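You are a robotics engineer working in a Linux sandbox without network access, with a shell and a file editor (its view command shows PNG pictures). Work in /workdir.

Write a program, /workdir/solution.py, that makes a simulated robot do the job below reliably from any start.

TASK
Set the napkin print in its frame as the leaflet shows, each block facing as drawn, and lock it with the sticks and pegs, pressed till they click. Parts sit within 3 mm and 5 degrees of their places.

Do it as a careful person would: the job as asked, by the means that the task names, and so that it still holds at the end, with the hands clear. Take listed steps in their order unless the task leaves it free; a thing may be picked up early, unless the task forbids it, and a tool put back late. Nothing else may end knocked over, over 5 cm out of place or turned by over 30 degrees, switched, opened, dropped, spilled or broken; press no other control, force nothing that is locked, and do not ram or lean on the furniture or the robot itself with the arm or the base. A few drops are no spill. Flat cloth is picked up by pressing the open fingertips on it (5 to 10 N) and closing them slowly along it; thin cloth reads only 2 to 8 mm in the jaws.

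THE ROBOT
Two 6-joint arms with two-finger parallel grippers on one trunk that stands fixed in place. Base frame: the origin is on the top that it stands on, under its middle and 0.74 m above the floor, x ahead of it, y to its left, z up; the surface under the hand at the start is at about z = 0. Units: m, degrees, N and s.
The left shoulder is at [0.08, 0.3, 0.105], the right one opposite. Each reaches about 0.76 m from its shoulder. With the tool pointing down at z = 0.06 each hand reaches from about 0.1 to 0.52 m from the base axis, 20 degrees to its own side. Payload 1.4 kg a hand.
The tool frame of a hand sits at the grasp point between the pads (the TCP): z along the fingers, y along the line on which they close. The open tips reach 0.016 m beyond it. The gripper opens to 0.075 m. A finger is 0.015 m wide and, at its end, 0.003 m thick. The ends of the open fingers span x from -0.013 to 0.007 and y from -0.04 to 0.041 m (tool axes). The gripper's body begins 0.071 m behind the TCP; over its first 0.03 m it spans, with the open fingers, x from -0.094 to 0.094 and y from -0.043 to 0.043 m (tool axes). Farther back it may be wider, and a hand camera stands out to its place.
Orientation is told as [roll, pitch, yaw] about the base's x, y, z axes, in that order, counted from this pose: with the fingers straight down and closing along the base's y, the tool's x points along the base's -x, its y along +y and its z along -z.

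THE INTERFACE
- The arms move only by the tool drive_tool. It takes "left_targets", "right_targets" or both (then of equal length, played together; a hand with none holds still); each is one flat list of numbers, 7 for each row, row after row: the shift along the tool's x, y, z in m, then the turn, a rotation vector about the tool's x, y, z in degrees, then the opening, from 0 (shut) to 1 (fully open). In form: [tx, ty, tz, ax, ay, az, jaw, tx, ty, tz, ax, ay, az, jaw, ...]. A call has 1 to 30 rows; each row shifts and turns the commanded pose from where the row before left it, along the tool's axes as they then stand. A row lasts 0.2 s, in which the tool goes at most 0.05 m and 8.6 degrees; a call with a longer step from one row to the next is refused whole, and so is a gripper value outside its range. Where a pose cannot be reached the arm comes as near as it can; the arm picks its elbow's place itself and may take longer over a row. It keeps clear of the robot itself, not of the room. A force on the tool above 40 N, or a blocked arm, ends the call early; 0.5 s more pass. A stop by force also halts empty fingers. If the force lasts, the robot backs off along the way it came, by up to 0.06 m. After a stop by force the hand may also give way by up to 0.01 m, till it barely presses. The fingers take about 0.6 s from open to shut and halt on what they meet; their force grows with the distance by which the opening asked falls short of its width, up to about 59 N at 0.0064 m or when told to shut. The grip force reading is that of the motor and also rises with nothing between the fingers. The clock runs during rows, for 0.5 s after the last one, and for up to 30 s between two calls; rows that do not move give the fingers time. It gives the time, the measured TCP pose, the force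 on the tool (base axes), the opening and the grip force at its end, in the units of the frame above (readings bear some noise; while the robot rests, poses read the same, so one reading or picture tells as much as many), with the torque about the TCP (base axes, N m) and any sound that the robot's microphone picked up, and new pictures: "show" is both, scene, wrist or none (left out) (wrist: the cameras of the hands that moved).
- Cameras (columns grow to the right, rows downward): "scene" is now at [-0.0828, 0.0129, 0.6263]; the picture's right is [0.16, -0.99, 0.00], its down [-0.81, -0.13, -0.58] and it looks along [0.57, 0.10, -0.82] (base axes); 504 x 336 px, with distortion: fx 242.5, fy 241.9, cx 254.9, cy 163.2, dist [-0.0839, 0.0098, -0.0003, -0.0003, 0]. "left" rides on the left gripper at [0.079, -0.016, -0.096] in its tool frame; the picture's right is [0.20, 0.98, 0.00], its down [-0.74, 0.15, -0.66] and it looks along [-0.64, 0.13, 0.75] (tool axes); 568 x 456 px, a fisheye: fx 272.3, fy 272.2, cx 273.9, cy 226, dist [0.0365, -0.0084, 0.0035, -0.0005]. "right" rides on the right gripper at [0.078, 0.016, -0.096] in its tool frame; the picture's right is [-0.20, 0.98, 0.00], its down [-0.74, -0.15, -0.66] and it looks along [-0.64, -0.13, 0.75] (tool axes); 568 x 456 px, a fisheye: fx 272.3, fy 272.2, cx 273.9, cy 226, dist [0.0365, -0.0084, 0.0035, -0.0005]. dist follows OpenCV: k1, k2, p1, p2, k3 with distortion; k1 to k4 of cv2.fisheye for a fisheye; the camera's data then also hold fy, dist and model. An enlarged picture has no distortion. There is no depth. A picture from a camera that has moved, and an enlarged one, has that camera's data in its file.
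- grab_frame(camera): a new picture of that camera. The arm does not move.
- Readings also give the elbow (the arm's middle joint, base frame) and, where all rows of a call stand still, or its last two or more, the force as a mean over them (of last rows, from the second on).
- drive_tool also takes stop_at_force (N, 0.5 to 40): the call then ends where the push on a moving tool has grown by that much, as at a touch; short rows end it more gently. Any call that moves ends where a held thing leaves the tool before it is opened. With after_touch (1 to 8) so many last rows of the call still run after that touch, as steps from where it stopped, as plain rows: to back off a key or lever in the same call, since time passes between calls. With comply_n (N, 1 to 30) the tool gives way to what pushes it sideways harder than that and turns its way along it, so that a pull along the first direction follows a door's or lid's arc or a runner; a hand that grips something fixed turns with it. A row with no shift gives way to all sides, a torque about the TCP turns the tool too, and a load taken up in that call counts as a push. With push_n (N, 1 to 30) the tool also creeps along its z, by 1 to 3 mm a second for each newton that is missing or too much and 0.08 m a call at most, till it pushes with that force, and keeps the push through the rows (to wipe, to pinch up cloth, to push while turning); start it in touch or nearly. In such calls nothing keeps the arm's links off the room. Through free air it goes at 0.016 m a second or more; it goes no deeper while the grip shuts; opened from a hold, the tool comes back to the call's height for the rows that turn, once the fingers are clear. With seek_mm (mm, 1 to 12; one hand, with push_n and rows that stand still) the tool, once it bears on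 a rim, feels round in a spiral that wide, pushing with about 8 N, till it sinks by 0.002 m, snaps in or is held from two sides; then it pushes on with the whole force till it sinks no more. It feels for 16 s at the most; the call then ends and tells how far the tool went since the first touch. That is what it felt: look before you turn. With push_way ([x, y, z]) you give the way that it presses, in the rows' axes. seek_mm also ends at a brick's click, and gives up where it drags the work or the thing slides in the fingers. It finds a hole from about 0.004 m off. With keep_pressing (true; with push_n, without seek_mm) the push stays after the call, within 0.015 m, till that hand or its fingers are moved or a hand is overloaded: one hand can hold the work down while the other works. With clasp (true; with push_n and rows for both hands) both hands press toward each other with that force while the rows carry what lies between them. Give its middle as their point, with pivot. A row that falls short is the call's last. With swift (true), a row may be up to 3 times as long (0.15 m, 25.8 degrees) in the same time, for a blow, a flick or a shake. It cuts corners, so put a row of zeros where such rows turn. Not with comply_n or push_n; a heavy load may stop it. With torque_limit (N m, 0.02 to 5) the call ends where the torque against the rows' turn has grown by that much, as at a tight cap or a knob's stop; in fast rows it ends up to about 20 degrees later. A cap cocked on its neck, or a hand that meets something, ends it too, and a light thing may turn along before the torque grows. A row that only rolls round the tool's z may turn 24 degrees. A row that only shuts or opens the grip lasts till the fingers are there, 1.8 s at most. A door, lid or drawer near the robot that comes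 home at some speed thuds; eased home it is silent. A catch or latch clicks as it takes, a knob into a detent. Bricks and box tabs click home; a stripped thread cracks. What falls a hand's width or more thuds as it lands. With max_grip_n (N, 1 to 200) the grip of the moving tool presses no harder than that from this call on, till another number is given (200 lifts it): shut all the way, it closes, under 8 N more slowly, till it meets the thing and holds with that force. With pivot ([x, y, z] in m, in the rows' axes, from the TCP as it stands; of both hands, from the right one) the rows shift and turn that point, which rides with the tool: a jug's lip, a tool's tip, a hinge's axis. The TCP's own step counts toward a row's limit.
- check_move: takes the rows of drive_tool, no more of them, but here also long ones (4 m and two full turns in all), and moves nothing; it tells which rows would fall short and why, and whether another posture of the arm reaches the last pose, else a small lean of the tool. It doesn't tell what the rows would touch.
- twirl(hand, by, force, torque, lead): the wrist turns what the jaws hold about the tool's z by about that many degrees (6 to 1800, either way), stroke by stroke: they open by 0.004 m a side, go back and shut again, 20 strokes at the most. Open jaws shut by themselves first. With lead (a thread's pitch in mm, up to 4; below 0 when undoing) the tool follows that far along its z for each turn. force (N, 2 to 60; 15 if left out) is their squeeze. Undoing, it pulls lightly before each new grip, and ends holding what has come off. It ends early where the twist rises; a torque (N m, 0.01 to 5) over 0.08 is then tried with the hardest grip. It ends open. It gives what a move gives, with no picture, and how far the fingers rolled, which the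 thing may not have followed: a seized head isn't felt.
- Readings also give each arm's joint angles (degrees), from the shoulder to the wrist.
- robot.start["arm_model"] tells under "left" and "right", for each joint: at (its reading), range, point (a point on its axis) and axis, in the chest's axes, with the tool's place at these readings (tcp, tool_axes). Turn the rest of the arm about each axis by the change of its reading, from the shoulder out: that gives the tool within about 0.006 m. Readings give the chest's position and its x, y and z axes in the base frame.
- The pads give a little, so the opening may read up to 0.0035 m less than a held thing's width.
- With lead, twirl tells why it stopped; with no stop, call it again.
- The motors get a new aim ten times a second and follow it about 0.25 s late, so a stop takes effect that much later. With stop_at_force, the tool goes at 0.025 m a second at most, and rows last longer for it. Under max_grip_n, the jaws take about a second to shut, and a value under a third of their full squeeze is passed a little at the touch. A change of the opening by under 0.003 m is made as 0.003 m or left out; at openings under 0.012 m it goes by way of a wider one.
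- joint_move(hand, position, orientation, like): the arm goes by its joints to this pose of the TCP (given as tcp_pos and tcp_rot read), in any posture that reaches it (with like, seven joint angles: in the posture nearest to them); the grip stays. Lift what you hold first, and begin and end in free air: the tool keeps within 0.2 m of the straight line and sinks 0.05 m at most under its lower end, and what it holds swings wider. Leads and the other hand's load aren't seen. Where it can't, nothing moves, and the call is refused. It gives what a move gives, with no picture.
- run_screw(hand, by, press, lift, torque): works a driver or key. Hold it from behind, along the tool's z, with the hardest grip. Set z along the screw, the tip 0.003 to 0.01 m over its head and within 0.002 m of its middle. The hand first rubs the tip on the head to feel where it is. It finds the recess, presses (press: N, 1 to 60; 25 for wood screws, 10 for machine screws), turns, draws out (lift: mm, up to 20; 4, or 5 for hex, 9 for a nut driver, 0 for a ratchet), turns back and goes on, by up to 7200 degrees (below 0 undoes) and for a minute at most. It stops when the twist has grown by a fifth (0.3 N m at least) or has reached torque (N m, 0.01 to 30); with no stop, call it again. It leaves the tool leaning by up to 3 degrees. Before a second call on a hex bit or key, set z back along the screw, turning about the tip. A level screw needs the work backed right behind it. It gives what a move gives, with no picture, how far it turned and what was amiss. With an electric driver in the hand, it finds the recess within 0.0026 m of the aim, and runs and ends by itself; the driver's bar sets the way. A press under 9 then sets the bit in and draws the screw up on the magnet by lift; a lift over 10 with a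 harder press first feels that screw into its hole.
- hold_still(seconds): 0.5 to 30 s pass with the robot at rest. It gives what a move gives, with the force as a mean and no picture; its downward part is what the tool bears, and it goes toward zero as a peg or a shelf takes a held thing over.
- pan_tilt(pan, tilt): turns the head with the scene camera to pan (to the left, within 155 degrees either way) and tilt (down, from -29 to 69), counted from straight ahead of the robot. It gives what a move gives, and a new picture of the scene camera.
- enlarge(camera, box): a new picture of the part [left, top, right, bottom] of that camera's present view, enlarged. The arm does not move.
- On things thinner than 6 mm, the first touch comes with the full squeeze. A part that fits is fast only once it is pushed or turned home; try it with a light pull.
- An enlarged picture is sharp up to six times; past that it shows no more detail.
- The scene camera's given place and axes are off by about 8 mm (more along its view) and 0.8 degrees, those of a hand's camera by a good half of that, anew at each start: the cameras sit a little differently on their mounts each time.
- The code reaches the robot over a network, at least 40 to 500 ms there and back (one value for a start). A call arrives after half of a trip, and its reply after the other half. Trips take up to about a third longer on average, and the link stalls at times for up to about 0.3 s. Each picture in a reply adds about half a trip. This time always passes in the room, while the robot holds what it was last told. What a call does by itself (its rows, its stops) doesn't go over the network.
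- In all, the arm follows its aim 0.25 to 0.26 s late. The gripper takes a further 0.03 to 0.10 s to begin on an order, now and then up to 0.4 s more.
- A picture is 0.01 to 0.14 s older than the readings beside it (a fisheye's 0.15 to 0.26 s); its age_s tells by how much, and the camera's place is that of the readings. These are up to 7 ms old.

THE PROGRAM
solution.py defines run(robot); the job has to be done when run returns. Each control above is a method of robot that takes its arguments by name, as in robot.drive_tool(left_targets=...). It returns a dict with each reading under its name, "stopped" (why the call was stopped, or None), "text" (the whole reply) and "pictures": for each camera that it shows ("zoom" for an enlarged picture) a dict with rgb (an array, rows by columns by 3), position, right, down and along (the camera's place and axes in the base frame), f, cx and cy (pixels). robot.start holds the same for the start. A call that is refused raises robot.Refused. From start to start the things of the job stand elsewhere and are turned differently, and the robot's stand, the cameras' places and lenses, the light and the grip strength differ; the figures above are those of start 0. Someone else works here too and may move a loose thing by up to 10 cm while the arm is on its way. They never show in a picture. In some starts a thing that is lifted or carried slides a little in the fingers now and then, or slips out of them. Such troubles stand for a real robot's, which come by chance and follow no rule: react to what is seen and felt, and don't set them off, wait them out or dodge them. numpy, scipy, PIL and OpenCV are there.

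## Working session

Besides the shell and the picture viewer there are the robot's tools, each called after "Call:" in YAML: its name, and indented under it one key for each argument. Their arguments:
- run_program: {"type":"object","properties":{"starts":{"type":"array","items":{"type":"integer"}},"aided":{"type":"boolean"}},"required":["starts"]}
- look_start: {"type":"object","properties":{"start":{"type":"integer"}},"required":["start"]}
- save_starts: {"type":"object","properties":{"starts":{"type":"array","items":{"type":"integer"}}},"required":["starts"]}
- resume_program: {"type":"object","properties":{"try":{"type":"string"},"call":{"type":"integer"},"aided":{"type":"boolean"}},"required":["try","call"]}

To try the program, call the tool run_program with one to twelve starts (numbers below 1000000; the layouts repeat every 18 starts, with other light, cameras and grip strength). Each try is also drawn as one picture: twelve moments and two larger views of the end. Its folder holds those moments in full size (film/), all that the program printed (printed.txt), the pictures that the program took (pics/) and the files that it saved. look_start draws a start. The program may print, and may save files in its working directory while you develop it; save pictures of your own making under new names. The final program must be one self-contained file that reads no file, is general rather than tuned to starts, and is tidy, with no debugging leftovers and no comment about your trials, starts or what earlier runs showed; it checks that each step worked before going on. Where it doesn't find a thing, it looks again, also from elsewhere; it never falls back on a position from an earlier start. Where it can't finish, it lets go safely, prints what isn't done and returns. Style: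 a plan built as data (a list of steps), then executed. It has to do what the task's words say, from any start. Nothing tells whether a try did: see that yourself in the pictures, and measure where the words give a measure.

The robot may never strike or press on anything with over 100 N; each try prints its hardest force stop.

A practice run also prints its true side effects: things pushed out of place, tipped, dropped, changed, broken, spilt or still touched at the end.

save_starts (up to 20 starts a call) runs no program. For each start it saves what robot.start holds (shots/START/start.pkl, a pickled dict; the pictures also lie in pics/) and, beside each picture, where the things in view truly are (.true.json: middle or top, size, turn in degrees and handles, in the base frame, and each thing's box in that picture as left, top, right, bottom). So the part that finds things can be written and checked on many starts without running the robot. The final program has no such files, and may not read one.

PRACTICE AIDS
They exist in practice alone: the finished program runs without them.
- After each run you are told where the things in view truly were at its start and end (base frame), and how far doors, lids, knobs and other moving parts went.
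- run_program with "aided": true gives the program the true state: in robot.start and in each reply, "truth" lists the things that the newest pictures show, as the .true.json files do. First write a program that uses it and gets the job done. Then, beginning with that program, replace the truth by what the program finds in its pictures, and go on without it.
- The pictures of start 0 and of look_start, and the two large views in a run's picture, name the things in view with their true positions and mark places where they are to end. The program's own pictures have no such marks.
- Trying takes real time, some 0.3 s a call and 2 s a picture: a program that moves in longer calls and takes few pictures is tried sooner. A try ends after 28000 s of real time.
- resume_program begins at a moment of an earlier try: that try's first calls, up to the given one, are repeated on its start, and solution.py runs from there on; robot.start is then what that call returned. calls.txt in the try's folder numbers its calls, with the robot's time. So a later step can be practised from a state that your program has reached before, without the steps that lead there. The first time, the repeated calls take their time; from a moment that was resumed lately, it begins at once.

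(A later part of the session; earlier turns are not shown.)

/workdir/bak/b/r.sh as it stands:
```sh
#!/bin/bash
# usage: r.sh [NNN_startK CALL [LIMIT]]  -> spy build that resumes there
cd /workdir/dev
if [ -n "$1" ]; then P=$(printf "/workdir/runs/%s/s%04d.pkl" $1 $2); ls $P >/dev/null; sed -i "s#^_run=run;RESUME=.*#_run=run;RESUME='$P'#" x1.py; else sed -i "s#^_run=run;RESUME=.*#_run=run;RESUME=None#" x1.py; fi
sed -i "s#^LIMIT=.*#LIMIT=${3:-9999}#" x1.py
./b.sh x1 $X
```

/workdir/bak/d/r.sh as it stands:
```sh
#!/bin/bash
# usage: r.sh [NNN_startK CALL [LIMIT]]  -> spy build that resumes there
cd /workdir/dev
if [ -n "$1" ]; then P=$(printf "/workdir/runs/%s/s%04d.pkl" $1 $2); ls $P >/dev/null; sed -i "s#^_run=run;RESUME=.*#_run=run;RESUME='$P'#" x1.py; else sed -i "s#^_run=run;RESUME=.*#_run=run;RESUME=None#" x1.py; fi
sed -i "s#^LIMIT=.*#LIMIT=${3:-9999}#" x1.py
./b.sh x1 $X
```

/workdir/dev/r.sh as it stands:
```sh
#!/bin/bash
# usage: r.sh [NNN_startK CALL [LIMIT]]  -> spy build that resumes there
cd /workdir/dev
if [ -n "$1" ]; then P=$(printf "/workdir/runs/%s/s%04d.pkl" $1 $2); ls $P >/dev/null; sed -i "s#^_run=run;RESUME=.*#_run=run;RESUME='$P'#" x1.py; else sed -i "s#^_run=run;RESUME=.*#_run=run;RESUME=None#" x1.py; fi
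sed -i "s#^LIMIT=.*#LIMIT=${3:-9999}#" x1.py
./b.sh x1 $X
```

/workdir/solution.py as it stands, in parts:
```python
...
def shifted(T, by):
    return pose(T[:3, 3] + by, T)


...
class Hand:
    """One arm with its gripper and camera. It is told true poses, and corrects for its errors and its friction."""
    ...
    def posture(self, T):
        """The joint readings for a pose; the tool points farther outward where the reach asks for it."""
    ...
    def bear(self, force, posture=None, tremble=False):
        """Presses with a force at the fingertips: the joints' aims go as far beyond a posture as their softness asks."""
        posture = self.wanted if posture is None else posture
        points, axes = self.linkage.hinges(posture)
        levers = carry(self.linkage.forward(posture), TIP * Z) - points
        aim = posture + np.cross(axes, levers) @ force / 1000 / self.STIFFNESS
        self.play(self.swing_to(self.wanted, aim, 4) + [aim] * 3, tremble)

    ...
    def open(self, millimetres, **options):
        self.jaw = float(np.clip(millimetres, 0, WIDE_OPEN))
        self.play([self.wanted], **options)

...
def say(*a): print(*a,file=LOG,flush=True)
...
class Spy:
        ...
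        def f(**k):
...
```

```bash
cd /workdir; cat > dev/x9.py <<'E'

_N=[0]
def _skip(h,T,f=Hand.press):
    _N[0]+=1
    if _N[0] in (1,):
        say('SKIPPED PRESS');h.bear(0*Z,h.posture(shifted(T,(h.tool-T)[2,3]*Z)));return
    f(h,T)
Hand.press=_skip
E
X=x9 dev/r.sh 044_start265 488 800; python -c "import ast;ast.parse(open('solution.py').read())"; tail -12 solution.py
```

```text
    try: _run(r)
    except Enough: pass
    except Exception: say(traceback.format_exc());raise
    print('calls',CALLS[0],'cpu',round(time.process_time()))

_N=[0]
def _skip(h,T,f=Hand.press):
    _N[0]+=1
    if _N[0] in (1,):
        say('SKIPPED PRESS');h.bear(0*Z,h.posture(shifted(T,(h.tool-T)[2,3]*Z)));return
    f(h,T)
Hand.press=_skip
```

Call:
resume_program:
  try: "044_start265"
  call: 488

```text
start 265: the program ran to its end; ended at 1390 s after 220 calls; force stops 0; side effects: none; picture: runs/045_start265/film.png
truly, at the start (base frame, m): corner block middle [0.209, 0.205, 0.021], turned 30.0 degrees; corner block middle [0.313, 0.373, 0.021], turned -162.0 degrees; corner block middle [0.245, 0.361, 0.021], turned 113.0 degrees; corner block middle [0.3, 0.16, 0.021], turned 180.0 degrees; long border block middle [0.397, 0.187, 0.021], turned -4.0 degrees; long border block middle [0.3, 0.27, 0.021], turned -90.0 degrees; short border block middle [0.331, -0.143, 0.021], turned 134.0 degrees; short border block middle [0.43, -0.164, 0.021], turned 119.0 degrees; flower block middle [0.254, -0.332, 0.021], turned -111.0 degrees; long locking stick middle [0.42, 0.062, 0.018], turned 81.0 degrees; short locking stick middle [0.455, -0.269, 0.018], turned 81.0 degrees; taper peg middle [0.329, -0.309, 0.017], turned -129.0 degrees; taper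 peg middle [0.501, -0.467, 0.008], turned -172.0 degrees; printing parts board middle [0.325, 0.0, 0.011], turned -90.0 degrees; dress form middle [0.61, 0.47, 0.03], turned 80.0 degrees; printing frame middle [0.29, 0.0, 0.019], turned -90.0 degrees
truly, at the end (base frame, m): corner block middle [0.268, 0.074, 0.03], turned 0.0 degrees; corner block middle [0.339, -0.045, 0.03], turned 180.0 degrees; corner block middle [0.268, -0.045, 0.03], turned 90.0 degrees; corner block middle [0.34, 0.074, 0.03], turned -90.0 degrees; long border block middle [0.268, 0.014, 0.03], turned 90.0 degrees; long border block middle [0.339, 0.014, 0.03], turned -90.0 degrees; short border block middle [0.304, 0.074, 0.03], turned 0.0 degrees; short border block middle [0.303, -0.045, 0.03], turned -180.0 degrees; flower block middle [0.304, 0.014, 0.03], turned -90.0 degrees; long locking stick middle [0.251, 0.0, 0.027], turned 90.0 degrees; short locking stick middle [0.303, -0.062, 0.027], turned -180.0 degrees; taper peg middle [0.238, 0.013, 0.035], turned -64.0 degrees; taper peg middle [0.303, -0.075, 0.035], turned -162.0 degrees
Trying again: the near peg does not click.
The print is set and locked.
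calls 708 cpu 22
```

```bash
cd /workdir; cut -c1-200 runs/045_start265/log.txt | grep -v lag | head -90
```

```text
FETCH near peg call 488 t 0.0 cpu 1
  pick peg right cost 5.3 at [ 329.5 -317.3   17. ] lean 20 60 tip 16.0 to [-51.8  13.   26.4] final
      glance r 497 0.89 [ 0.6  0.2  0.3  0.1 -0.2 -0.1]
    examine peg 0.81 [-0.9  0.7  0.   0.  -0.  -0.7]  v001
      glance r 501 0.9 [ 0.3  1.5 -0.4  0.  -0.1  0.2]
    examine peg 0.82 [-0.5  0.2 -0.   0.  -0.   0.6]  v002
      glance r 507 0.67 [ 2.  -0.8  0.2  0.  -0.1 -0.4]
    grip 0.59 [ 0.4 -0.3 -1.2  0.   0.2 -0. ] w 19.6 v003
    sight 0.3 0.62 [0. 0. 0. 0. 0. 0.] v004
      height over 10.3 [-2.  13.1]
      bear [ -0.  -0. -12.] tip off [-0.8 -1.4 -1.7] force [ 0.1  1.  11.5]  [-54.9  24.4  34. ] 64.0
      bear [-0. -0. -2.] tip off [-0.6  0.3  1.5] force [-1.8 -1.1  0.4]  [-54.5  26.4  37.2] 67.0
      height over 10.8 [-2.6 13.4]
    sight 0.79 0.72 [ 2.  -2.1  0.  -0.9  0.  -0. ] v005
      bear [ -0.  -0. -12.] tip off [-1.7 -1.1 -1.8] force [0.1 1.  9.2]  [-53.6  11.6  30.6] 64.5
      bear [ -0.  -0. -12.] tip off [-1.9 -0.4 -2.1] force [ 2.2 -1.5 13.2]  [-56.1  12.2  30.3] 64.2
      bear [ -0.  -0. -12.] tip off [-2.4 -0.6 -2.5] force [ 0.4 -2.7 10.9]  [-55.5  10.   30. ] 63.9
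      bear [ -0.  -0. -12.] tip off [-2.5  0.1 -2.1] force [-1.1 -2.1 10.8]  [-55.5  14.8  30.4] 64.3
      bear [ -0.  -0. -12.] tip off [-2.6 -0.9 -6.1] force [-1.7  0.3  9.9]  [-52.2  11.6  26.4] 60.4
SKIPPED PRESS
      bear [0. 0. 0.] tip off [-2.5  1.4  2.7] force [-2.5 -2.2  0.3]  [-52.   14.2  29.4] 63.2
   !! fetch Trouble('the near peg does not click')
    anchor right 561 [-2.3  2.9  0.4 -0.   0.2  0. ] -> [-0.8  0.3 -0.4 -0.1  0.  -0. ]
SURVEY 573 missing {} placed 12 v006
PUSH near peg () call 573
    chose left press the near peg [242.2   6.6  50.4] z [   0.    0. -100.] y [  0. 100.   0.] 0.0
      glance l 578 0.88 [-0.7 -0.2 -0.4  0.1 -0.1  0. ]
      bear [ -0.  -0. -10.] tip off [ 1.   1.1 -2.3] force [-0.6  0.6  9.8]   68.2
      NEW 583 heard snap
      bear [ -0.  -0. -15.] tip off [ 0.7  1.2 -2.3] force [-0.7  1.6 14.3] snap  65.9
      bear [0. 0. 0.] tip off [0.6 0.9 1.7] force [-1.6  2.2  0.1] snap  67.6
FETCH right peg call 586 t 1114.6 cpu 11
  pick peg right cost 6.0 at [ 501.5 -478.9    8. ] lean 10 10 tip 6.8 to [140.  -60.    8.3] stage
      glance r 594 0.9 [-0.4  0.2 -0.1  0.   0.1  0. ]
    examine peg 0.86 [ 0.1 -1.3 -0.   0.   0.   0.5]  v007
      glance r 599 0.81 [ 0.2  0.9 -0.1  0.   0.   0.1]
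    examine peg 0.84 [-0.1 -0.7 -0.   0.   0.  -0.1]  v008
      glance r 605 0.69 [ 0.5 -1.9 -1.6 -0.2  0.2 -0.3]
    grip 0.66 [ 0.2 -0.7 -1.3  0.  -1.  -0.1] w 19.6 v009
      glance r 611 0.69 [-1.   0.  -0.8 -0.1  0.2  0.1]
    examine peg 0.81 [-2.7 -0.4 -0.1 -0.   0.   0.4]  v010
FETCH right peg call 611 t 1162.8 cpu 13
  pick peg left cost 3.8 at [430.5 -69.   16.9] lean 35 45 tip 16.4 to [ 13.  -75.8  26.4] final
      glance l 621 0.84 [ 1.8  1.   0.7  0.  -0.4  0.1]
    examine peg 0.86 [-0.8 -0.1 -0.   0.  -0.   0.3]  v011
      glance l 626 0.93 [ 2.   0.7  0.9 -0.1 -0.4  0.1]
    examine peg 0.83 [ 0.   0.1  0.   0.  -0.  -0. ]  v012
      glance l 632 0.78 [ 0.5 -0.1 -0.  -0.1 -0.   0. ]
    grip 0.82 [-0.4  0.3  1.  -0.2 -0.   0.2] w 19.6 v013
    sight 0.88 0.87 [-1.   1.9  0.7 -0.4 -0.1  0. ] v014
      height over 6.6 [-6.4 -3.4]
      bear [ -0.  -0. -12.] tip off [-2.4  2.1 -2.3] force [ 0.   0.5 11. ]  [  4.  -77.1  29.8] 63.8
      bear [-0. -0. -2.] tip off [ 0.1 -0.1  1.1] force [-1.1  1.6  0.6]  [  6.6 -79.4  33.1] 67.1
      height over 6.7 [-6.4 -3.5]
    sight 0.7 0.83 [ 1.  -0.6  0.  -0.3 -0.2  0. ] v015
      bear [ -0.  -0. -12.] tip off [-1.8  2.2 -2.6] force [-1.6  1.7 12.1]  [ 10.9 -73.5  29.9] 63.8
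      bear [ -0.  -0. -12.] tip off [-1.8  2.7 -2.9] force [-0.8  1.  11.8]  [  8.6 -73.   29.6] 63.5
      bear [ -0.  -0. -12.] tip off [-1.2  3.  -3. ] force [ 0.1  0.8 10.4]  [ 10.3 -74.7  29.5] 63.4
      bear [ -0.  -0. -12.] tip off [-0.5  2.8 -2.8] force [ 0.5 -0.5 11.4]  [ 11.2 -70.9  29.6] 63.5
      bear [ -0.  -0. -12.] tip off [-1.6  3.2 -5.8] force [ 0.1 -2.8 10.2]  [ 13.3 -72.4  26.6] 60.6
      bear [ -0.  -0. -10.] tip off [-1.7  2.4  0.2] force [-1.   1.2  9.7]  [ 13.4 -73.4  27.1] 60.9
      bear [ -0.  -0. -15.] tip off [-4.1  4.5 -2.9] force [-0.7  1.2 16.6]  [ 11.7 -72.4  24.4] 58.3
      NEW 689 heard snap
      STOP 689 stopped in row 13 (left hand): the arm was blocked; the commanded pose is now the measured one
   !! play Trouble('the left arm was stopped: stopped in row 13 (left hand): the arm was blocked; the commanded pose is now the measured one')
   !! bear Trouble('the left arm was stopped: stopped in row 13 (left hand): the arm was blocked; the commanded pose is now the measured one')
    anchor left 691 [ 0.1  0.2  0.   0.  -0.1  0.1] -> [-0.1 -0.2  0.5  0.  -0.1  0.1]
      bear [0. 0. 0.] tip off [-0.8 -0.5  0.1] force [ 1.8 -2.8  0.4] snap [ 14.4 -76.4  25.9] 59.7
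    anchor left 696 [ 0.5  0.6 -0.1  0.   0.2  0.1] -> [-0.1  0.1  0.1  0.1  0.1  0. ]
SURVEY 708 missing {} placed 13 v016
```

```bash
cd /workdir; dev/r.sh "" "" 1300; cp -r dev bak/e; tail -3 solution.py
```

```text
    except Enough: pass
    except Exception: say(traceback.format_exc());raise
    print('calls',CALLS[0],'cpu',round(time.process_time()))
```

Call:
run_program:
  starts: [271,272,273,274,275,277,278,279,280,283,287]

```text
start 271: the program ran to its end; ended at 1772 s after 796 calls; force stops 0; side effects: none; picture: runs/046_start271/film.png
truly, at the start (base frame, m): corner block middle [0.17, 0.019, 0.012], turned 111.0 degrees; corner block middle [0.315, 0.311, 0.021], turned 134.0 degrees; corner block middle [0.439, 0.219, 0.021], turned -52.0 degrees; corner block middle [0.276, 0.246, 0.021], turned -78.0 degrees; long border block middle [0.423, 0.296, 0.021], turned 149.0 degrees; long border block middle [0.333, 0.455, 0.021], turned 42.0 degrees; short border block middle [0.304, -0.063, 0.021], turned -23.0 degrees; short border block middle [0.365, -0.101, 0.021], turned -119.0 degrees; flower block middle [0.215, -0.268, 0.021], turned 6.0 degrees; long locking stick middle [0.437, 0.012, 0.018], turned 124.0 degrees; short locking stick middle [0.474, -0.267, 0.016], turned -143.0 degrees; taper peg middle [0.369, -0.297, 0.016], turned -90.0 degrees; taper peg middle [0.275, -0.17, 0.017], turned -19.0 degrees; printing parts board middle [0.325, 0.1, 0.011], turned -90.0 degrees; printing frame middle [0.29, 0.1, 0.019], turned -90.0 degrees; printing leaflet middle [0.641, 0.05, 0.133], turned -85.0 degrees
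truly, at the end (base frame, m): corner block middle [0.268, 0.054, 0.03], turned 90.0 degrees; corner block middle [0.268, 0.174, 0.03], turned 0.0 degrees; corner block middle [0.34, 0.174, 0.03], turned -90.0 degrees; corner block middle [0.34, 0.054, 0.03], turned -180.0 degrees; long border block middle [0.268, 0.114, 0.03], turned 90.0 degrees; long border block middle [0.34, 0.114, 0.03], turned -90.0 degrees; short border block middle [0.304, 0.174, 0.03], turned 0.0 degrees; short border block middle [0.304, 0.054, 0.03], turned 180.0 degrees; flower block middle [0.304, 0.114, 0.03], turned -90.0 degrees; long locking stick middle [0.251, 0.1, 0.027], turned 90.0 degrees; short locking stick middle [0.304, 0.037, 0.027], turned 180.0 degrees; taper peg middle [0.303, 0.024, 0.035], turned -109.0 degrees; taper peg middle [0.239, 0.113, 0.035], turned -72.0 degrees
Trying again: the left arm was stopped: stopped in row 10 (left hand): the held thing left the tool; the commanded pose is now the measured one.
Trying again: the right arm was stopped: stopped in row 6 (right hand): the held thing left the tool; the commanded pose is now the measured one.
The print is set and locked.
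calls 796 cpu 185

start 272: the program ran to its end; ended at 1984 s after 939 calls; force stops 0; side effects: none; picture: runs/046_start272/film.png
truly, at the start (base frame, m): corner block middle [0.172, 0.145, 0.015], turned 115.0 degrees; corner block middle [0.166, 0.256, 0.012], turned 29.0 degrees; corner block middle [0.243, 0.398, 0.021], turned 7.0 degrees; corner block middle [0.33, 0.207, 0.021], turned -63.0 degrees; long border block middle [0.399, 0.233, 0.021], turned 116.0 degrees; long border block middle [0.308, 0.285, 0.021], turned -54.0 degrees; short border block middle [0.276, -0.131, 0.021], turned -155.0 degrees; short border block middle [0.33, -0.115, 0.021], turned -90.0 degrees; flower block middle [0.428, -0.162, 0.021], turned 73.0 degrees; long locking stick middle [0.494, 0.049, 0.005], turned -94.0 degrees; short locking stick middle [0.303, -0.244, 0.018], turned 158.0 degrees; taper peg middle [0.223, -0.191, 0.017], turned -142.0 degrees; taper peg middle [0.346, -0.168, 0.017], turned -160.0 degrees; printing parts board middle [0.325, 0.05, 0.011], turned -90.0 degrees; printing frame middle [0.29, 0.05, 0.019], turned -90.0 degrees; printing leaflet middle [0.629, -0.025, 0.133], turned -84.0 degrees
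truly, at the end (base frame, m): corner block middle [0.269, 0.124, 0.03], turned 0.0 degrees; corner block middle [0.268, 0.004, 0.03], turned 90.0 degrees; corner block middle [0.34, 0.004, 0.03], turned -180.0 degrees; corner block middle [0.34, 0.124, 0.03], turned -90.0 degrees; long border block middle [0.269, 0.064, 0.03], turned 90.0 degrees; long border block middle [0.34, 0.064, 0.03], turned -90.0 degrees; short border block middle [0.304, 0.124, 0.03], turned 0.0 degrees; short border block middle [0.304, 0.004, 0.03], turned 180.0 degrees; flower block middle [0.304, 0.064, 0.03], turned -90.0 degrees; long locking stick middle [0.245, 0.05, 0.023], turned 90.0 degrees; short locking stick middle [0.304, -0.013, 0.027], turned 180.0 degrees; taper peg middle [0.219, -0.19, 0.017], turned -141.0 degrees; taper peg middle [0.346, -0.168, 0.017], turned -160.0 degrees
Trying again: the corner is not where it was.
Trying again: the near peg does not touch the floor where it should.
Trying again: something is in the way of the right hand.
Trying again: the long stick is not in its place.
Trying again: no hand can get there to take the long stick.
Trying again: no hand can get there to take the long stick.
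Trying again: no hand can get there to take the long stick.
Trying again: no hand can get there to take the long stick.
Trying again: no hand can get there to take the long stick.
Stopping, as too many attempts have failed.
Not done: long stick, near peg, right peg.
calls 939 cpu 300

start 273: the program ran to its end; ended at 1756 s after 791 calls; force stops 0; side effects: none; picture: runs/046_start273/film.png
truly, at the start (base frame, m): corner block middle [0.183, 0.165, 0.018], turned -41.0 degrees; corner block middle [0.485, 0.3, 0.012], turned 52.0 degrees; corner block middle [0.262, 0.36, 0.021], turned 87.0 degrees; corner block middle [0.284, 0.237, 0.021], turned -109.0 degrees; long border block middle [0.363, 0.26, 0.021], turned 117.0 degrees; long border block middle [0.233, 0.456, 0.021], turned 5.0 degrees; short border block middle [0.245, -0.065, 0.021], turned 0.0 degrees; short border block middle [0.354, -0.044, 0.021], turned -166.0 degrees; flower block middle [0.261, -0.22, 0.021], turned 61.0 degrees; long locking stick middle [0.419, 0.033, 0.018], turned -92.0 degrees; short locking stick middle [0.319, -0.317, 0.005], turned -10.0 degrees; taper peg middle [0.465, -0.213, 0.013], turned -33.0 degrees; taper peg middle [0.422, -0.345, 0.008], turned -58.0 degrees; printing parts board middle [0.325, 0.1, 0.011], turned -90.0 degrees; printing frame middle [0.29, 0.1, 0.019], turned -90.0 degrees; printing leaflet middle [0.627, 0.044, 0.133], turned -80.0 degrees
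truly, at the end (base frame, m): corner block middle [0.268, 0.174, 0.03], turned 0.0 degrees; corner block middle [0.268, 0.054, 0.03], turned 90.0 degrees; corner block middle [0.339, 0.055, 0.03], turned -180.0 degrees; corner block middle [0.34, 0.174, 0.03], turned -90.0 degrees; long border block middle [0.268, 0.114, 0.03], turned 90.0 degrees; long border block middle [0.34, 0.114, 0.03], turned -90.0 degrees; short border block middle [0.304, 0.174, 0.03], turned 0.0 degrees; short border block middle [0.304, 0.054, 0.03], turned -180.0 degrees; flower block middle [0.304, 0.114, 0.03], turned -90.0 degrees; long locking stick middle [0.251, 0.1, 0.027], turned -90.0 degrees; short locking stick middle [0.304, 0.037, 0.027], turned 0.0 degrees; taper peg middle [0.238, 0.113, 0.035], turned -79.0 degrees; taper peg middle [0.303, 0.024, 0.035], turned -39.0 degrees
Trying again: the corner is not where it was.
The print is set and locked.
calls 791 cpu 165

start 274: the program ran to its end; ended at 1292 s after 644 calls; force stops 0; side effects: none; picture: runs/046_start274/film.png
truly, at the start (base frame, m): corner block middle [0.175, 0.088, 0.015], turned -101.0 degrees; corner block middle [0.246, 0.463, 0.021], turned 128.0 degrees; corner block middle [0.175, 0.332, 0.016], turned 126.0 degrees; corner block middle [0.415, 0.24, 0.021], turned -101.0 degrees; long border block middle [0.359, 0.273, 0.021], turned -75.0 degrees; long border block middle [0.342, 0.434, 0.021], turned 58.0 degrees; short border block middle [0.268, -0.038, 0.021], turned 92.0 degrees; short border block middle [0.362, -0.074, 0.021], turned 175.0 degrees; flower block middle [0.235, -0.113, 0.021], turned 4.0 degrees; long locking stick middle [0.44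, 0.037, 0.018], turned 79.0 degrees; short locking stick middle [0.308, -0.312, 0.016], turned -59.0 degrees; taper peg middle [0.32, -0.167, 0.017], turned -70.0 degrees; taper peg middle [0.319, -0.219, 0.017], turned -161.0 degrees; printing parts board middle [0.325, 0.1, 0.011], turned -90.0 degrees; printing frame middle [0.29, 0.1, 0.019], turned -90.0 degrees; printing leaflet middle [0.608, 0.065, 0.133], turned -86.0 degrees
truly, at the end (base frame, m): corner block middle [0.269, 0.174, 0.03], turned 0.0 degrees; corner block middle [0.34, 0.174, 0.03], turned -90.0 degrees; corner block middle [0.268, 0.054, 0.03], turned 90.0 degrees; corner block middle [0.34, 0.054, 0.03], turned -180.0 degrees; long border block middle [0.34, 0.114, 0.03], turned -90.0 degrees; long border block middle [0.269, 0.114, 0.03], turned 90.0 degrees; short border block middle [0.304, 0.174, 0.03], turned 0.0 degrees; short border block middle [0.304, 0.054, 0.03], turned -180.0 degrees; flower block middle [0.304, 0.114, 0.03], turned -90.0 degrees; long locking stick middle [0.251, 0.1, 0.027], turned -90.0 degrees; short locking stick middle [0.304, 0.037, 0.027], turned 0.0 degrees; taper peg middle [0.303, 0.024, 0.035], turned -90.0 degrees; taper peg middle [0.239, 0.113, 0.035], turned 52.0 degrees
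Trying again: the corner is not where it was.
The print is set and locked.
calls 644 cpu 146

start 275: the program ran to its end; ended at 1393 s after 651 calls; force stops 0; side effects: none; picture: runs/046_start275/film.png
truly, at the start (base frame, m): corner block middle [0.084, 0.044, 0.012], turned -58.0 degrees; corner block middle [0.248, 0.36, 0.021], turned -24.0 degrees; corner block middle [0.27, 0.452, 0.021], turned -137.0 degrees; corner block middle [0.305, 0.228, 0.021], turned -19.0 degrees; long border block middle [0.386, 0.262, 0.021], turned -1.0 degrees; long border block middle [0.335, 0.375, 0.021], turned 122.0 degrees; short border block middle [0.262, -0.038, 0.021], turned 58.0 degrees; short border block middle [0.386, -0.048, 0.021], turned 162.0 degrees; flower block middle [0.295, -0.203, 0.021], turned -90.0 degrees; long locking stick middle [0.41, 0.1, 0.018], turned -90.0 degrees; short locking stick middle [0.398, -0.143, 0.018], turned -5.0 degrees; taper peg middle [0.467, -0.035, 0.013], turned -12.0 degrees; taper peg middle [0.391, -0.334, 0.008], turned -179.0 degrees; printing parts board middle [0.325, 0.1, 0.011], turned -90.0 degrees; printing frame middle [0.29, 0.1, 0.019], turned -90.0 degrees; printing leaflet middle [0.643, 0.042, 0.133], turned -86.0 degrees
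truly, at the end (base frame, m): corner block middle [0.268, 0.054, 0.03], turned 90.0 degrees; corner block middle [0.268, 0.174, 0.03], turned 0.0 degrees; corner block middle [0.339, 0.054, 0.03], turned -180.0 degrees; corner block middle [0.339, 0.174, 0.03], turned -90.0 degrees; long border block middle [0.268, 0.114, 0.03], turned 90.0 degrees; long border block middle [0.339, 0.114, 0.03], turned -90.0 degrees; short border block middle [0.304, 0.174, 0.03], turned 0.0 degrees; short border block middle [0.304, 0.054, 0.03], turned 180.0 degrees; flower block middle [0.304, 0.114, 0.03], turned -90.0 degrees; long locking stick middle [0.251, 0.1, 0.027], turned -90.0 degrees; short locking stick middle [0.304, 0.038, 0.027], turned 0.0 degrees; taper peg middle [0.238, 0.113, 0.035], turned 19.0 degrees; taper peg middle [0.302, 0.024, 0.035], turned 83.0 degrees
Trying again: the corner is not where it was.
The print is set and locked.
calls 651 cpu 131

start 277: the program ran to its end; ended at 2306 s after 866 calls; force stops 0; side effects: none; picture: runs/046_start277/film.png
truly, at the start (base frame, m): corner block middle [0.161, 0.168, 0.012], turned -111.0 degrees; corner block middle [0.484, 0.22, 0.012], turned -120.0 degrees; corner block middle [0.417, 0.318, 0.021], turned -69.0 degrees; corner block middle [0.27, -0.041, 0.021], turned -2.0 degrees; long border block middle [0.316, 0.287, 0.021], turned -35.0 degrees; long border block middle [0.286, 0.477, 0.021], turned -61.0 degrees; short border block middle [0.381, -0.096, 0.021], turned 44.0 degrees; short border block middle [0.401, -0.031, 0.021], turned -136.0 degrees; flower block middle [0.256, -0.21, 0.021], turned 84.0 degrees; long locking stick middle [0.41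, 0.1, 0.018], turned -90.0 degrees; short locking stick middle [0.399, -0.34, 0.014], turned -82.0 degrees; taper peg middle [0.466, -0.215, 0.013], turned -30.0 degrees; taper peg middle [0.355, -0.247, 0.017], turned -47.0 degrees; printing parts board middle [0.325, 0.1, 0.011], turned -90.0 degrees; printing frame middle [0.29, 0.1, 0.019], turned -90.0 degrees; printing leaflet middle [0.64, 0.029, 0.133], turned -86.0 degrees
truly, at the end (base frame, m): corner block middle [0.268, 0.174, 0.03], turned 0.0 degrees; corner block middle [0.268, 0.054, 0.03], turned 90.0 degrees; corner block middle [0.34, 0.174, 0.03], turned -90.0 degrees; corner block middle [0.339, 0.054, 0.03], turned 180.0 degrees; long border block middle [0.268, 0.114, 0.03], turned 90.0 degrees; long border block middle [0.34, 0.114, 0.03], turned -90.0 degrees; short border block middle [0.304, 0.174, 0.03], turned 0.0 degrees; short border block middle [0.304, 0.054, 0.03], turned 180.0 degrees; flower block middle [0.304, 0.114, 0.03], turned -90.0 degrees; long locking stick middle [0.251, 0.1, 0.027], turned -90.0 degrees; short locking stick middle [0.304, 0.037, 0.027], turned 0.0 degrees; taper peg middle [0.238, 0.113, 0.035], turned -123.0 degrees; taper peg middle [0.303, 0.025, 0.035], turned -50.0 degrees
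Trying again: the long stick is not in its place.
The print is set and locked.
calls 866 cpu 170

start 278: the program ran to its end; ended at 1616 s after 764 calls; force stops 0; side effects: none; picture: runs/046_start278/film.png
truly, at the start (base frame, m): corner block middle [0.133, 0.166, 0.018], turned 120.0 degrees; corner block middle [0.289, 0.266, 0.021], turned -109.0 degrees; corner block middle [0.118, 0.3, 0.012], turned -123.0 degrees; corner block middle [0.229, 0.215, 0.021], turned 118.0 degrees; long border block middle [0.385, 0.216, 0.021], turned 174.0 degrees; long border block middle [0.286, 0.411, 0.021], turned 79.0 degrees; short border block middle [0.235, -0.095, 0.021], turned 33.0 degrees; short border block middle [0.374, -0.159, 0.021], turned 49.0 degrees; flower block middle [0.227, -0.194, 0.021], turned -44.0 degrees; long locking stick middle [0.397, 0.077, 0.018], turned -79.0 degrees; short locking stick middle [0.177, -0.315, 0.018], turned -25.0 degrees; taper peg middle [0.379, -0.232, 0.022], turned -13.0 degrees; taper peg middle [0.436, -0.281, 0.008], turned 63.0 degrees; printing parts board middle [0.275, 0.05, 0.011], turned -90.0 degrees; printing frame middle [0.24, 0.05, 0.019], turned -90.0 degrees; printing leaflet middle [0.587, 0.042, 0.133], turned -84.0 degrees
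truly, at the end (base frame, m): corner block middle [0.218, 0.123, 0.03], turned 0.0 degrees; corner block middle [0.29, 0.124, 0.03], turned -90.0 degrees; corner block middle [0.218, 0.004, 0.03], turned 90.0 degrees; corner block middle [0.289, 0.004, 0.03], turned -180.0 degrees; long border block middle [0.218, 0.064, 0.03], turned 90.0 degrees; long border block middle [0.29, 0.064, 0.03], turned -90.0 degrees; short border block middle [0.254, 0.123, 0.03], turned 0.0 degrees; short border block middle [0.254, 0.004, 0.03], turned -180.0 degrees; flower block middle [0.254, 0.064, 0.03], turned -90.0 degrees; long locking stick middle [0.201, 0.05, 0.027], turned -90.0 degrees; short locking stick middle [0.254, -0.013, 0.027], turned -180.0 degrees; taper peg middle [0.189, 0.063, 0.035], turned 49.0 degrees; taper peg middle [0.253, -0.026, 0.035], turned -48.0 degrees
Trying again: something is in the way of the left hand.
The print is set and locked.
calls 764 cpu 215

start 279: the program ran to its end; ended at 1501 s after 667 calls; force stops 0; side effects: none; picture: runs/046_start279/film.png
truly, at the start (base frame, m): corner block middle [0.205, 0.171, 0.021], turned 45.0 degrees; corner block middle [0.448, 0.192, 0.021], turned 27.0 degrees; corner block middle [0.238, 0.341, 0.021], turned -111.0 degrees; corner block middle [0.39, 0.109, 0.021], turned 115.0 degrees; long border block middle [0.309, 0.189, 0.021], turned -99.0 degrees; long border block middle [0.322, 0.338, 0.021], turned 21.0 degrees; short border block middle [0.381, -0.162, 0.021], turned 157.0 degrees; short border block middle [0.24, -0.139, 0.021], turned 89.0 degrees; flower block middle [0.235, -0.239, 0.021], turned 75.0 degrees; long locking stick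 middle [0.427, -0.096, 0.018], turned -89.0 degrees; short locking stick middle [0.388, -0.216, 0.018], turned -4.0 degrees; taper peg middle [0.298, -0.375, 0.017], turned -6.0 degrees; taper peg middle [0.463, -0.259, 0.014], turned 14.0 degrees; printing parts board middle [0.325, 0.0, 0.011], turned -90.0 degrees; printing leaflet middle [0.624, -0.062, 0.133], turned -87.0 degrees; dress form middle [0.61, 0.47, 0.03], turned 80.0 degrees
truly, at the end (base frame, m): corner block middle [0.34, 0.074, 0.03], turned -90.0 degrees; corner block middle [0.268, 0.074, 0.03], turned 0.0 degrees; corner block middle [0.268, -0.046, 0.03], turned 90.0 degrees; corner block middle [0.339, -0.046, 0.03], turned 180.0 degrees; long border block middle [0.339, 0.014, 0.03], turned -90.0 degrees; long border block middle [0.268, 0.014, 0.03], turned 90.0 degrees; short border block middle [0.304, -0.046, 0.03], turned -180.0 degrees; short border block middle [0.304, 0.074, 0.03], turned 0.0 degrees; flower block middle [0.304, 0.014, 0.03], turned -90.0 degrees; long locking stick middle [0.251, 0.0, 0.027], turned -91.0 degrees; short locking stick middle [0.303, -0.062, 0.027], turned 0.0 degrees; taper peg middle [0.238, 0.013, 0.035], turned -34.0 degrees; taper peg middle [0.303, -0.076, 0.035], turned 26.0 degrees
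Trying again: the long border is not where it was.
The print is set and locked.
calls 667 cpu 138

start 280: the program did not end by itself; ended at 20 s after 17 calls; force stops 0; side effects: none; picture: runs/046_start280/film.png
truly, at the start (base frame, m): corner block middle [0.163, 0.2, 0.012], turned -107.0 degrees; corner block middle [0.154, 0.315, 0.012], turned 121.0 degrees; corner block middle [0.489, 0.304, 0.012], turned -78.0 degrees; corner block middle [0.3, 0.26, 0.021], turned 180.0 degrees; long border block middle [0.4, 0.271, 0.021], turned 65.0 degrees; long border block middle [0.294, 0.321, 0.021], turned -10.0 degrees; short border block middle [0.245, -0.065, 0.021], turned 0.0 degrees; short border block middle [0.333, -0.087, 0.021], turned 141.0 degrees; flower block middle [0.254, -0.218, 0.021], turned 95.0 degrees; long locking stick middle [0.413, 0.006, 0.018], turned -85.0 degrees; short locking stick middle [0.435, -0.314, 0.015], turned -28.0 degrees; taper peg middle [0.467, -0.091, 0.014], turned -94.0 degrees; taper peg middle [0.451, -0.259, 0.017], turned -145.0 degrees; printing parts board middle [0.325, 0.1, 0.011], turned -90.0 degrees; printing frame middle [0.29, 0.1, 0.019], turned -90.0 degrees; printing leaflet middle [0.626, 0.064, 0.133], turned -101.0 degrees
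truly, at the end (base frame, m): corner block middle [0.163, 0.2, 0.012], turned -107.0 degrees; corner block middle [0.154, 0.315, 0.012], turned 121.0 degrees; corner block middle [0.489, 0.304, 0.012], turned -78.0 degrees; corner block middle [0.3, 0.26, 0.021], turned 180.0 degrees; long border block middle [0.4, 0.271, 0.021], turned 65.0 degrees; long border block middle [0.294, 0.321, 0.021], turned -10.0 degrees; short border block middle [0.245, -0.065, 0.021], turned 0.0 degrees; short border block middle [0.333, -0.087, 0.021], turned 141.0 degrees; flower block middle [0.254, -0.218, 0.021], turned 95.0 degrees; long locking stick middle [0.413, 0.006, 0.018], turned -85.0 degrees; short locking stick middle [0.435, -0.314, 0.015], turned -28.0 degrees; taper peg middle [0.467, -0.091, 0.014], turned -94.0 degrees; taper peg middle [0.451, -0.259, 0.017], turned -145.0 degrees

start 283: the program ran to its end; ended at 1227 s after 592 calls; force stops 0; side effects: none; picture: runs/046_start283/film.png
truly, at the start (base frame, m): corner block middle [0.209, 0.205, 0.021], turned 30.0 degrees; corner block middle [0.313, 0.373, 0.021], turned -162.0 degrees; corner block middle [0.245, 0.361, 0.021], turned 113.0 degrees; corner block middle [0.3, 0.16, 0.021], turned 180.0 degrees; long border block middle [0.397, 0.187, 0.021], turned -4.0 degrees; long border block middle [0.3, 0.27, 0.021], turned -90.0 degrees; short border block middle [0.331, -0.143, 0.021], turned 134.0 degrees; short border block middle [0.43, -0.164, 0.021], turned 119.0 degrees; flower block middle [0.254, -0.332, 0.021], turned -111.0 degrees; long locking stick middle [0.42, 0.062, 0.018], turned 81.0 degrees; short locking stick middle [0.455, -0.269,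 0.018], turned 81.0 degrees; taper peg middle [0.329, -0.309, 0.017], turned -129.0 degrees; taper peg middle [0.501, -0.467, 0.008], turned -172.0 degrees; printing parts board middle [0.325, 0.0, 0.011], turned -90.0 degrees; dress form middle [0.61, 0.47, 0.03], turned 80.0 degrees; printing frame middle [0.29, 0.0, 0.019], turned -90.0 degrees
truly, at the end (base frame, m): corner block middle [0.268, 0.074, 0.03], turned 0.0 degrees; corner block middle [0.34, -0.046, 0.03], turned -180.0 degrees; corner block middle [0.268, -0.046, 0.03], turned 90.0 degrees; corner block middle [0.34, 0.074, 0.03], turned -90.0 degrees; long border block middle [0.268, 0.014, 0.03], turned 90.0 degrees; long border block middle [0.34, 0.014, 0.03], turned -90.0 degrees; short border block middle [0.304, -0.046, 0.03], turned -180.0 degrees; short border block middle [0.304, 0.074, 0.03], turned 0.0 degrees; flower block middle [0.304, 0.014, 0.03], turned -90.0 degrees; long locking stick middle [0.251, 0.0, 0.027], turned 90.0 degrees; short locking stick middle [0.304, -0.063, 0.027], turned 180.0 degrees; taper peg middle [0.238, 0.013, 0.035], turned -64.0 degrees; taper peg middle [0.303, -0.076, 0.035], turned -57.0 degrees
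The print is set and locked.
calls 592 cpu 121

start 287: the program ran to its end; ended at 1589 s after 744 calls; force stops 0; side effects: none; picture: runs/046_start287/film.png
truly, at the start (base frame, m): corner block middle [0.146, 0.017, 0.012], turned 37.0 degrees; corner block middle [0.253, 0.27, 0.021], turned 76.0 degrees; corner block middle [0.406, 0.123, 0.021], turned 89.0 degrees; corner block middle [0.413, 0.082, 0.021], turned -38.0 degrees; long border block middle [0.331, 0.087, 0.021], turned -94.0 degrees; long border block middle [0.127, 0.144, 0.012], turned -48.0 degrees; short border block middle [0.323, -0.283, 0.021], turned 66.0 degrees; short border block middle [0.404, -0.308, 0.021], turned 132.0 degrees; flower block middle [0.26, -0.45, 0.021], turned -81.0 degrees; long locking stick middle [0.43, -0.14, 0.018], turned -72.0 degrees; short locking stick middle [0.319, -0.413, 0.018], turned 77.0 degrees; taper peg middle [0.369, -0.486, 0.017], turned -8.0 degrees; taper peg middle [0.448, -0.366, 0.017], turned 28.0 degrees; printing leaflet middle [0.604, -0.179, 0.133], turned -88.0 degrees; printing parts board middle [0.325, -0.1, 0.011], turned -90.0 degrees; printing frame middle [0.29, -0.1, 0.019], turned -90.0 degrees
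truly, at the end (base frame, m): corner block middle [0.34, -0.026, 0.03], turned -90.0 degrees; corner block middle [0.268, -0.026, 0.03], turned 0.0 degrees; corner block middle [0.268, -0.146, 0.03], turned 90.0 degrees; corner block middle [0.339, -0.146, 0.03], turned -180.0 degrees; long border block middle [0.268, -0.086, 0.03], turned 90.0 degrees; long border block middle [0.339, -0.086, 0.03], turned -90.0 degrees; short border block middle [0.304, -0.026, 0.03], turned 0.0 degrees; short border block middle [0.304, -0.146, 0.03], turned 180.0 degrees; flower block middle [0.304, -0.086, 0.03], turned -90.0 degrees; long locking stick middle [0.251, -0.1, 0.027], turned -90.0 degrees; short locking stick middle [0.304, -0.163, 0.027], turned 0.0 degrees; taper peg middle [0.238, -0.087, 0.035], turned 72.0 degrees; taper peg middle [0.303, -0.176, 0.035], turned -65.0 degrees
Trying again: the long stick is not where it was.
Trying again: the peg is not where it was.
Trying again: the peg is not where it was.
The print is set and locked.
calls 744 cpu 207
```

```bash
cd /workdir; ls runs/046_start280 runs/046_start280/pics; cat runs/046_start280/log.txt runs/046_start280/printed.txt; cat runs/046_start280/calls.txt | cut -c1-200; free -m; dmesg 2>/dev/null | tail -5
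```

```text
runs/046_start280:
calls.txt
film
film.png
log.txt
pics
printed.txt
solution.py

runs/046_start280/pics:
000_left.json
000_left.png
000_right.json
000_right.png
000_scene.json
000_scene.png
007_scene.json
007_scene.png
008_zoom.json
008_zoom.png
009_zoom.json
009_zoom.png
010_zoom.json
010_zoom.png
011_zoom.json
011_zoom.png
012_zoom.json
012_zoom.png
013_zoom.json
013_zoom.png
014_zoom.json
014_zoom.png
015_zoom.json
015_zoom.png
016_zoom.json
016_zoom.png
017_zoom.json
017_zoom.png
018_zoom.json
018_zoom.png
019_zoom.json
019_zoom.png
    anchor left 2 [ 0.9 -0.5 -4.  -0.1  0.1 -0.2] -> [ 1.5 -0.1 -0.7 -0.   0.1 -0.3]
    anchor right 4 [-2.8  1.9 -0.1  0.2  0.3  0.2] -> [-0.8  0.8  0.2 -0.1  0.   0.2]
1 6.1 s drive_tool
2 7.1 s joint_move
3 13.2 s drive_tool
4 14.2 s joint_move
5 15.4 s pan_tilt
6 15.7 s enlarge
7 16.1 s enlarge
8 16.4 s enlarge
9 16.7 s enlarge
10 17.1 s enlarge
11 17.4 s enlarge
12 17.7 s enlarge
13 18.1 s enlarge
14 18.4 s enlarge
15 18.7 s enlarge
16 19.1 s enlarge
17 19.4 s enlarge
               total        used        free      shared  buff/cache   available
Mem:            3984         326        3728          13         107        3658
Swap:              0           0           0
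```

```bash
cd /workdir; grep -n "FETCH long stick" runs/046_start272/log.txt | head -3; awk '/FETCH long stick/{f=1} f' runs/046_start272/log.txt | grep -v " lag " | cut -c1-210 | head -150
```

```text
320:FETCH long stick call 609 t 1300.8 cpu 150
333:FETCH long stick call 648 t 1397.6 cpu 159
345:FETCH long stick call 675 t 1454.3 cpu 161
FETCH long stick call 609 t 1300.8 cpu 150
  pick long stick left cost 9.6 at [493.8  47.6   4.9] lean 0 70 tip 4.9 to [  5.  344.   10.2] stage
      glance l 619 0.74 [ 1.4  0.9  1.5 -0.1 -0.3  0.2]
    examine long stick 0.71 [-0.1  0.1  0.  -0.  -0.  -0.1]  v076
      glance l 628 0.68 [ 1.5  0.1  1.1 -0.1 -0.3  0.1]
    examine long stick 0.85 [1.9 0.5 0.1 0.  0.  1.7]  v077
      glance l 636 0.56 [-0.3 -1.3 -0.7 -0.4  0.1  0. ]
    grip 0.91 [-0.2  0.8 -0.3 -0.8  0.7  0.4] w 17.1 v078
      glance l 648 0.56 [-1.8 -0.2 -3.   0.1  0.6  0.2]
    examine long stick 0.69 [-2.8  2.2 -2.1  0.3 -0.3 -0.5]  v079
FETCH long stick call 648 t 1397.6 cpu 159
  pick long stick left cost 5.3 at [290.1 394.9  15.9] lean 0 0 tip 13.9 to [140.  30.   9.] stage
      glance l 654 1.0 [ 0.4 -0.2  0.4 -0.  -0.1  0.1]
    examine long stick 0.84 [-1.3 -1.6  2.1 -0.2  0.4  0.9]  v080
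      glance l 659 1.0 [ 0.7 -0.4 -0.2  0.  -0.1 -0.1]
    examine long stick 0.83 [ 0.2 -0.  -0.   0.  -0.  -0.4]  v081
      glance l 666 0.77 [ 1.4  0.8  0.7 -0.  -0.3  0.1]
    grip 0.7 [ 0.4  0.1  0.5 -1.  -1.3  0.9] w 9.0 v082
      glance l 675 0.85 [-0.1 -2.   1.  -0.2 -0.2 -0.1]
    examine long stick 0.7 [ 1.9 -2.4  0.   0.  -0.  -0.3]  v083
FETCH long stick call 675 t 1454.3 cpu 161
  pick long stick left cost 3.2 at [430.7  76.6  18. ] lean 0 0 tip 13.5 to [-48.5  -0.   18.9] final
      glance l 681 0.86 [ 1.1  0.7  0.9 -0.  -0.2  0.2]
    examine long stick 0.82 [-0.1 -0.2 -0.1  0.   0.1  0.1]  v084
      glance l 686 0.84 [ 0.4 -0.8  0.1 -0.1 -0.2 -0.1]
    examine long stick 0.77 [ 0.2 -0.  -0.   0.1  0.  -0.3]  v085
      glance l 693 0.63 [-0.4  0.7  0.4  0.   0.1 -0. ]
    grip 0.67 [-0.   0.5 -0.4  0.1  1.6  1.1] w 9.3 v086
      glance l 700 0.61 [ 0.   0.1 -0.6  0.   0.1  0.1]
    grip 0.61 [-0.2 -0.4  0.6 -0.9 -1.5 -0.3] w 9.3 v087
      height over -0.2 [ 1.3 -0.2]
      glance l 704 0.6 [ 0.1  0.5 -0.1 -0.   0.1  0.1]
    examine long stick 0.73 [ 0.2  1.5 -0.  -0.  -0.1  0.6]  v088
    misfit long stick [-7.4  1.3 -0.   0.2]
PUSH long stick (np.int64(0),) call 704
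    chose left push the long stick [230.6  62.9  30.4] z [ 20.8   0.1 -97.8] y [97.8  0.3 20.8] 0.7
      glance l 709 0.58 [-0.8  0.8  0.3  0.1  0.2 -0. ]
      bear [ 5.  0. -0.] tip off [ 4.4  2.  -0.9] force [-5.3  0.6 -0.9]   46.1
      glance l 718 0.55 [-0.1  1.   0.   0.1  0.1  0.1]
    examine long stick 0.56 [-0.6  0.2  0.  -0.  -0.  -0.6]  v089
    misfit long stick [-0.6  1.5 -0.   0.6]
FETCH near peg call 718 t 1544.9 cpu 164
  pick peg right cost 4.0 at [ 221.7 -193.4   17. ] lean 35 45 tip 16.5 to [-51.8  13.   26.4] final
    anchor left 721 [ 8.4  1.1 -2.2  0.1 -0.2 -0. ] -> [ 1.1  0.2 -0.4  0.2 -0.1  0.1]
      glance r 729 0.74 [-1.9  0.7 -0.6 -0.   0.   0. ]
    examine peg 0.78 [-0.5  0.1 -0.  -0.   0.  -2.2]  v090
      glance r 732 0.71 [-0.4  0.2 -0.3 -0.   0.   0.1]
    examine peg 0.82 [-0.2  0.3 -0.  -0.   0.   0.8]  v091
      glance r 738 0.65 [ 1.5 -0.8 -1.  -0.2 -0.2 -0.1]
    grip 0.85 [-1.  -0.4  1.9  0.2  0.7 -0.2] w 19.5 v092
    sight 0.55 0.83 [ 2.7 -3.3  1.2 -0.9 -0.  -0. ] v093
      height over 13.9 [-5.4  8.8]
   !! fetch Trouble('the near peg does not touch the floor where it should')
    anchor right 756 [ 0.7 -0.1  1.8  0.5  0.3 -0.1] -> [-1.3  0.7  1.4  0.4  0.2  0.2]
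SURVEY 775 missing {} placed 11 v094
FETCH near peg call 775 t 1653.7 cpu 177
  pick peg right cost 4.8 at [ 218.9 -193.3   18.4] lean 35 45 tip 17.9 to [-51.8  13.   26.4] final
      glance r 782 0.75 [-1.3  0.6 -0.6  0.  -0.  -0. ]
    examine peg 0.77 [-0.5  0.3 -1.4 -0.  -0.1  0.1]  v095
      glance r 787 0.74 [-0.6  0.1 -0.4 -0.1  0.   0. ]
    examine peg 0.82 [-0.4 -0.2 -0.   0.  -0.   0.9]  v096
      glance r 793 0.67 [ 1.3 -0.6 -1.4 -0.2 -0.3  0. ]
    grip 0.84 [-0.6 -0.1  2.1  0.1  0.6 -0.1] w 19.5 v097
    sight 0.6 0.81 [ 2.2 -2.6  1.   0.5  0.5  0. ] v098
   settle off 808 [ 1.2  2.8  4.5  1.2 -0.3  0.2] q [ 53.4  23.1  91.2  52.7  45.5 -79.4] want [ 53.5  23.5  91.4  53.   45.9 -79. ] time: 1747.8 left_tcp_pos: [-0.0078, 0.6236, 0.1273] left_tcp_rot: [3.5, -2.3
   !! fetch Trouble('something is in the way of the right hand')
    anchor right 810 [ 2.9 -0.4  0.6  0.4 -0.3 -0.1] -> [ 0.8  0.3  0.4  0.2 -0.1  0.2]
SURVEY 829 missing {} placed 11 v099
PUSH long stick (np.int64(0),) call 829
    chose left push the long stick [225.9  60.8  30.4] z [ 20.8   0.1 -97.8] y [97.8  0.3 20.8] 0.7
      glance l 834 0.56 [-1.4  0.6  0.2  0.1  0.1 -0.1]
      bear [ 5.  0. -0.] tip off [13.3 -3.1  3.3] force [-2.9  0.8 -1. ]   50.1
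      glance l 843 0.64 [-0.1  1.2 -0.   0.1  0.2  0.1]
    examine long stick 0.69 [ -5.5   2.   -4.1 127.   -0.2 127.1]  v100
   !! check_place Trouble('the long stick is not in its place')
   !! push Trouble('the long stick is not in its place')
    anchor left 845 [-1.8 -1.9 -0.6 -0.1  0.   0. ] -> [-0.5 -1.  -0.3  0.  -0.   0. ]
SURVEY 861 missing {} placed 10 v101
FETCH long stick call 861 t 1834.2 cpu 206
SWEEP long stick [243.8  47.5  23.9] call 861
   !! choose Trouble('no hand can get there to take the long stick')
   !! sweep Trouble('no hand can get there to take the long stick')
   !! fetch Trouble('no hand can get there to take the long stick')
SURVEY 874 missing {} placed 10 v102
FETCH long stick call 874 t 1834.2 cpu 223
SWEEP long stick [243.8  47.6  23.9] call 874
   !! choose Trouble('no hand can get there to take the long stick')
   !! sweep Trouble('no hand can get there to take the long stick')
   !! fetch Trouble('no hand can get there to take the long stick')
SURVEY 887 missing {} placed 10 v103
FETCH long stick call 887 t 1834.2 cpu 240
SWEEP long stick [243.8  47.5  23.9] call 887
   !! choose Trouble('no hand can get there to take the long stick')
   !! sweep Trouble('no hand can get there to take the long stick')
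   !! fetch Trouble('no hand can get there to take the long stick')
SURVEY 900 missing {} placed 10 v104
FETCH long stick call 900 t 1834.2 cpu 256
SWEEP long stick [243.8  47.5  23.9] call 900
   !! choose Trouble('no hand can get there to take the long stick')
   !! sweep Trouble('no hand can get there to take the long stick')
   !! fetch Trouble('no hand can get there to take the long stick')
SURVEY 913 missing {} placed 10 v105
FETCH long stick call 913 t 1834.2 cpu 269
SWEEP long stick [243.8  47.5  23.9] call 913
   !! choose Trouble('no hand can get there to take the long stick')
   !! sweep Trouble('no hand can get there to take the long stick')
   !! fetch Trouble('no hand can get there to take the long stick')
SURVEY 926 missing {} placed 10 v106
FETCH long stick call 926 t 1834.2 cpu 285
SWEEP long stick [243.8  47.5  23.9] call 926
   !! choose Trouble('no hand can get there to take the long stick')
   !! sweep Trouble('no hand can get there to take the long stick')
   !! fetch Trouble('no hand can get there to take the long stick')
SURVEY 939 missing {} placed 10 v107
```

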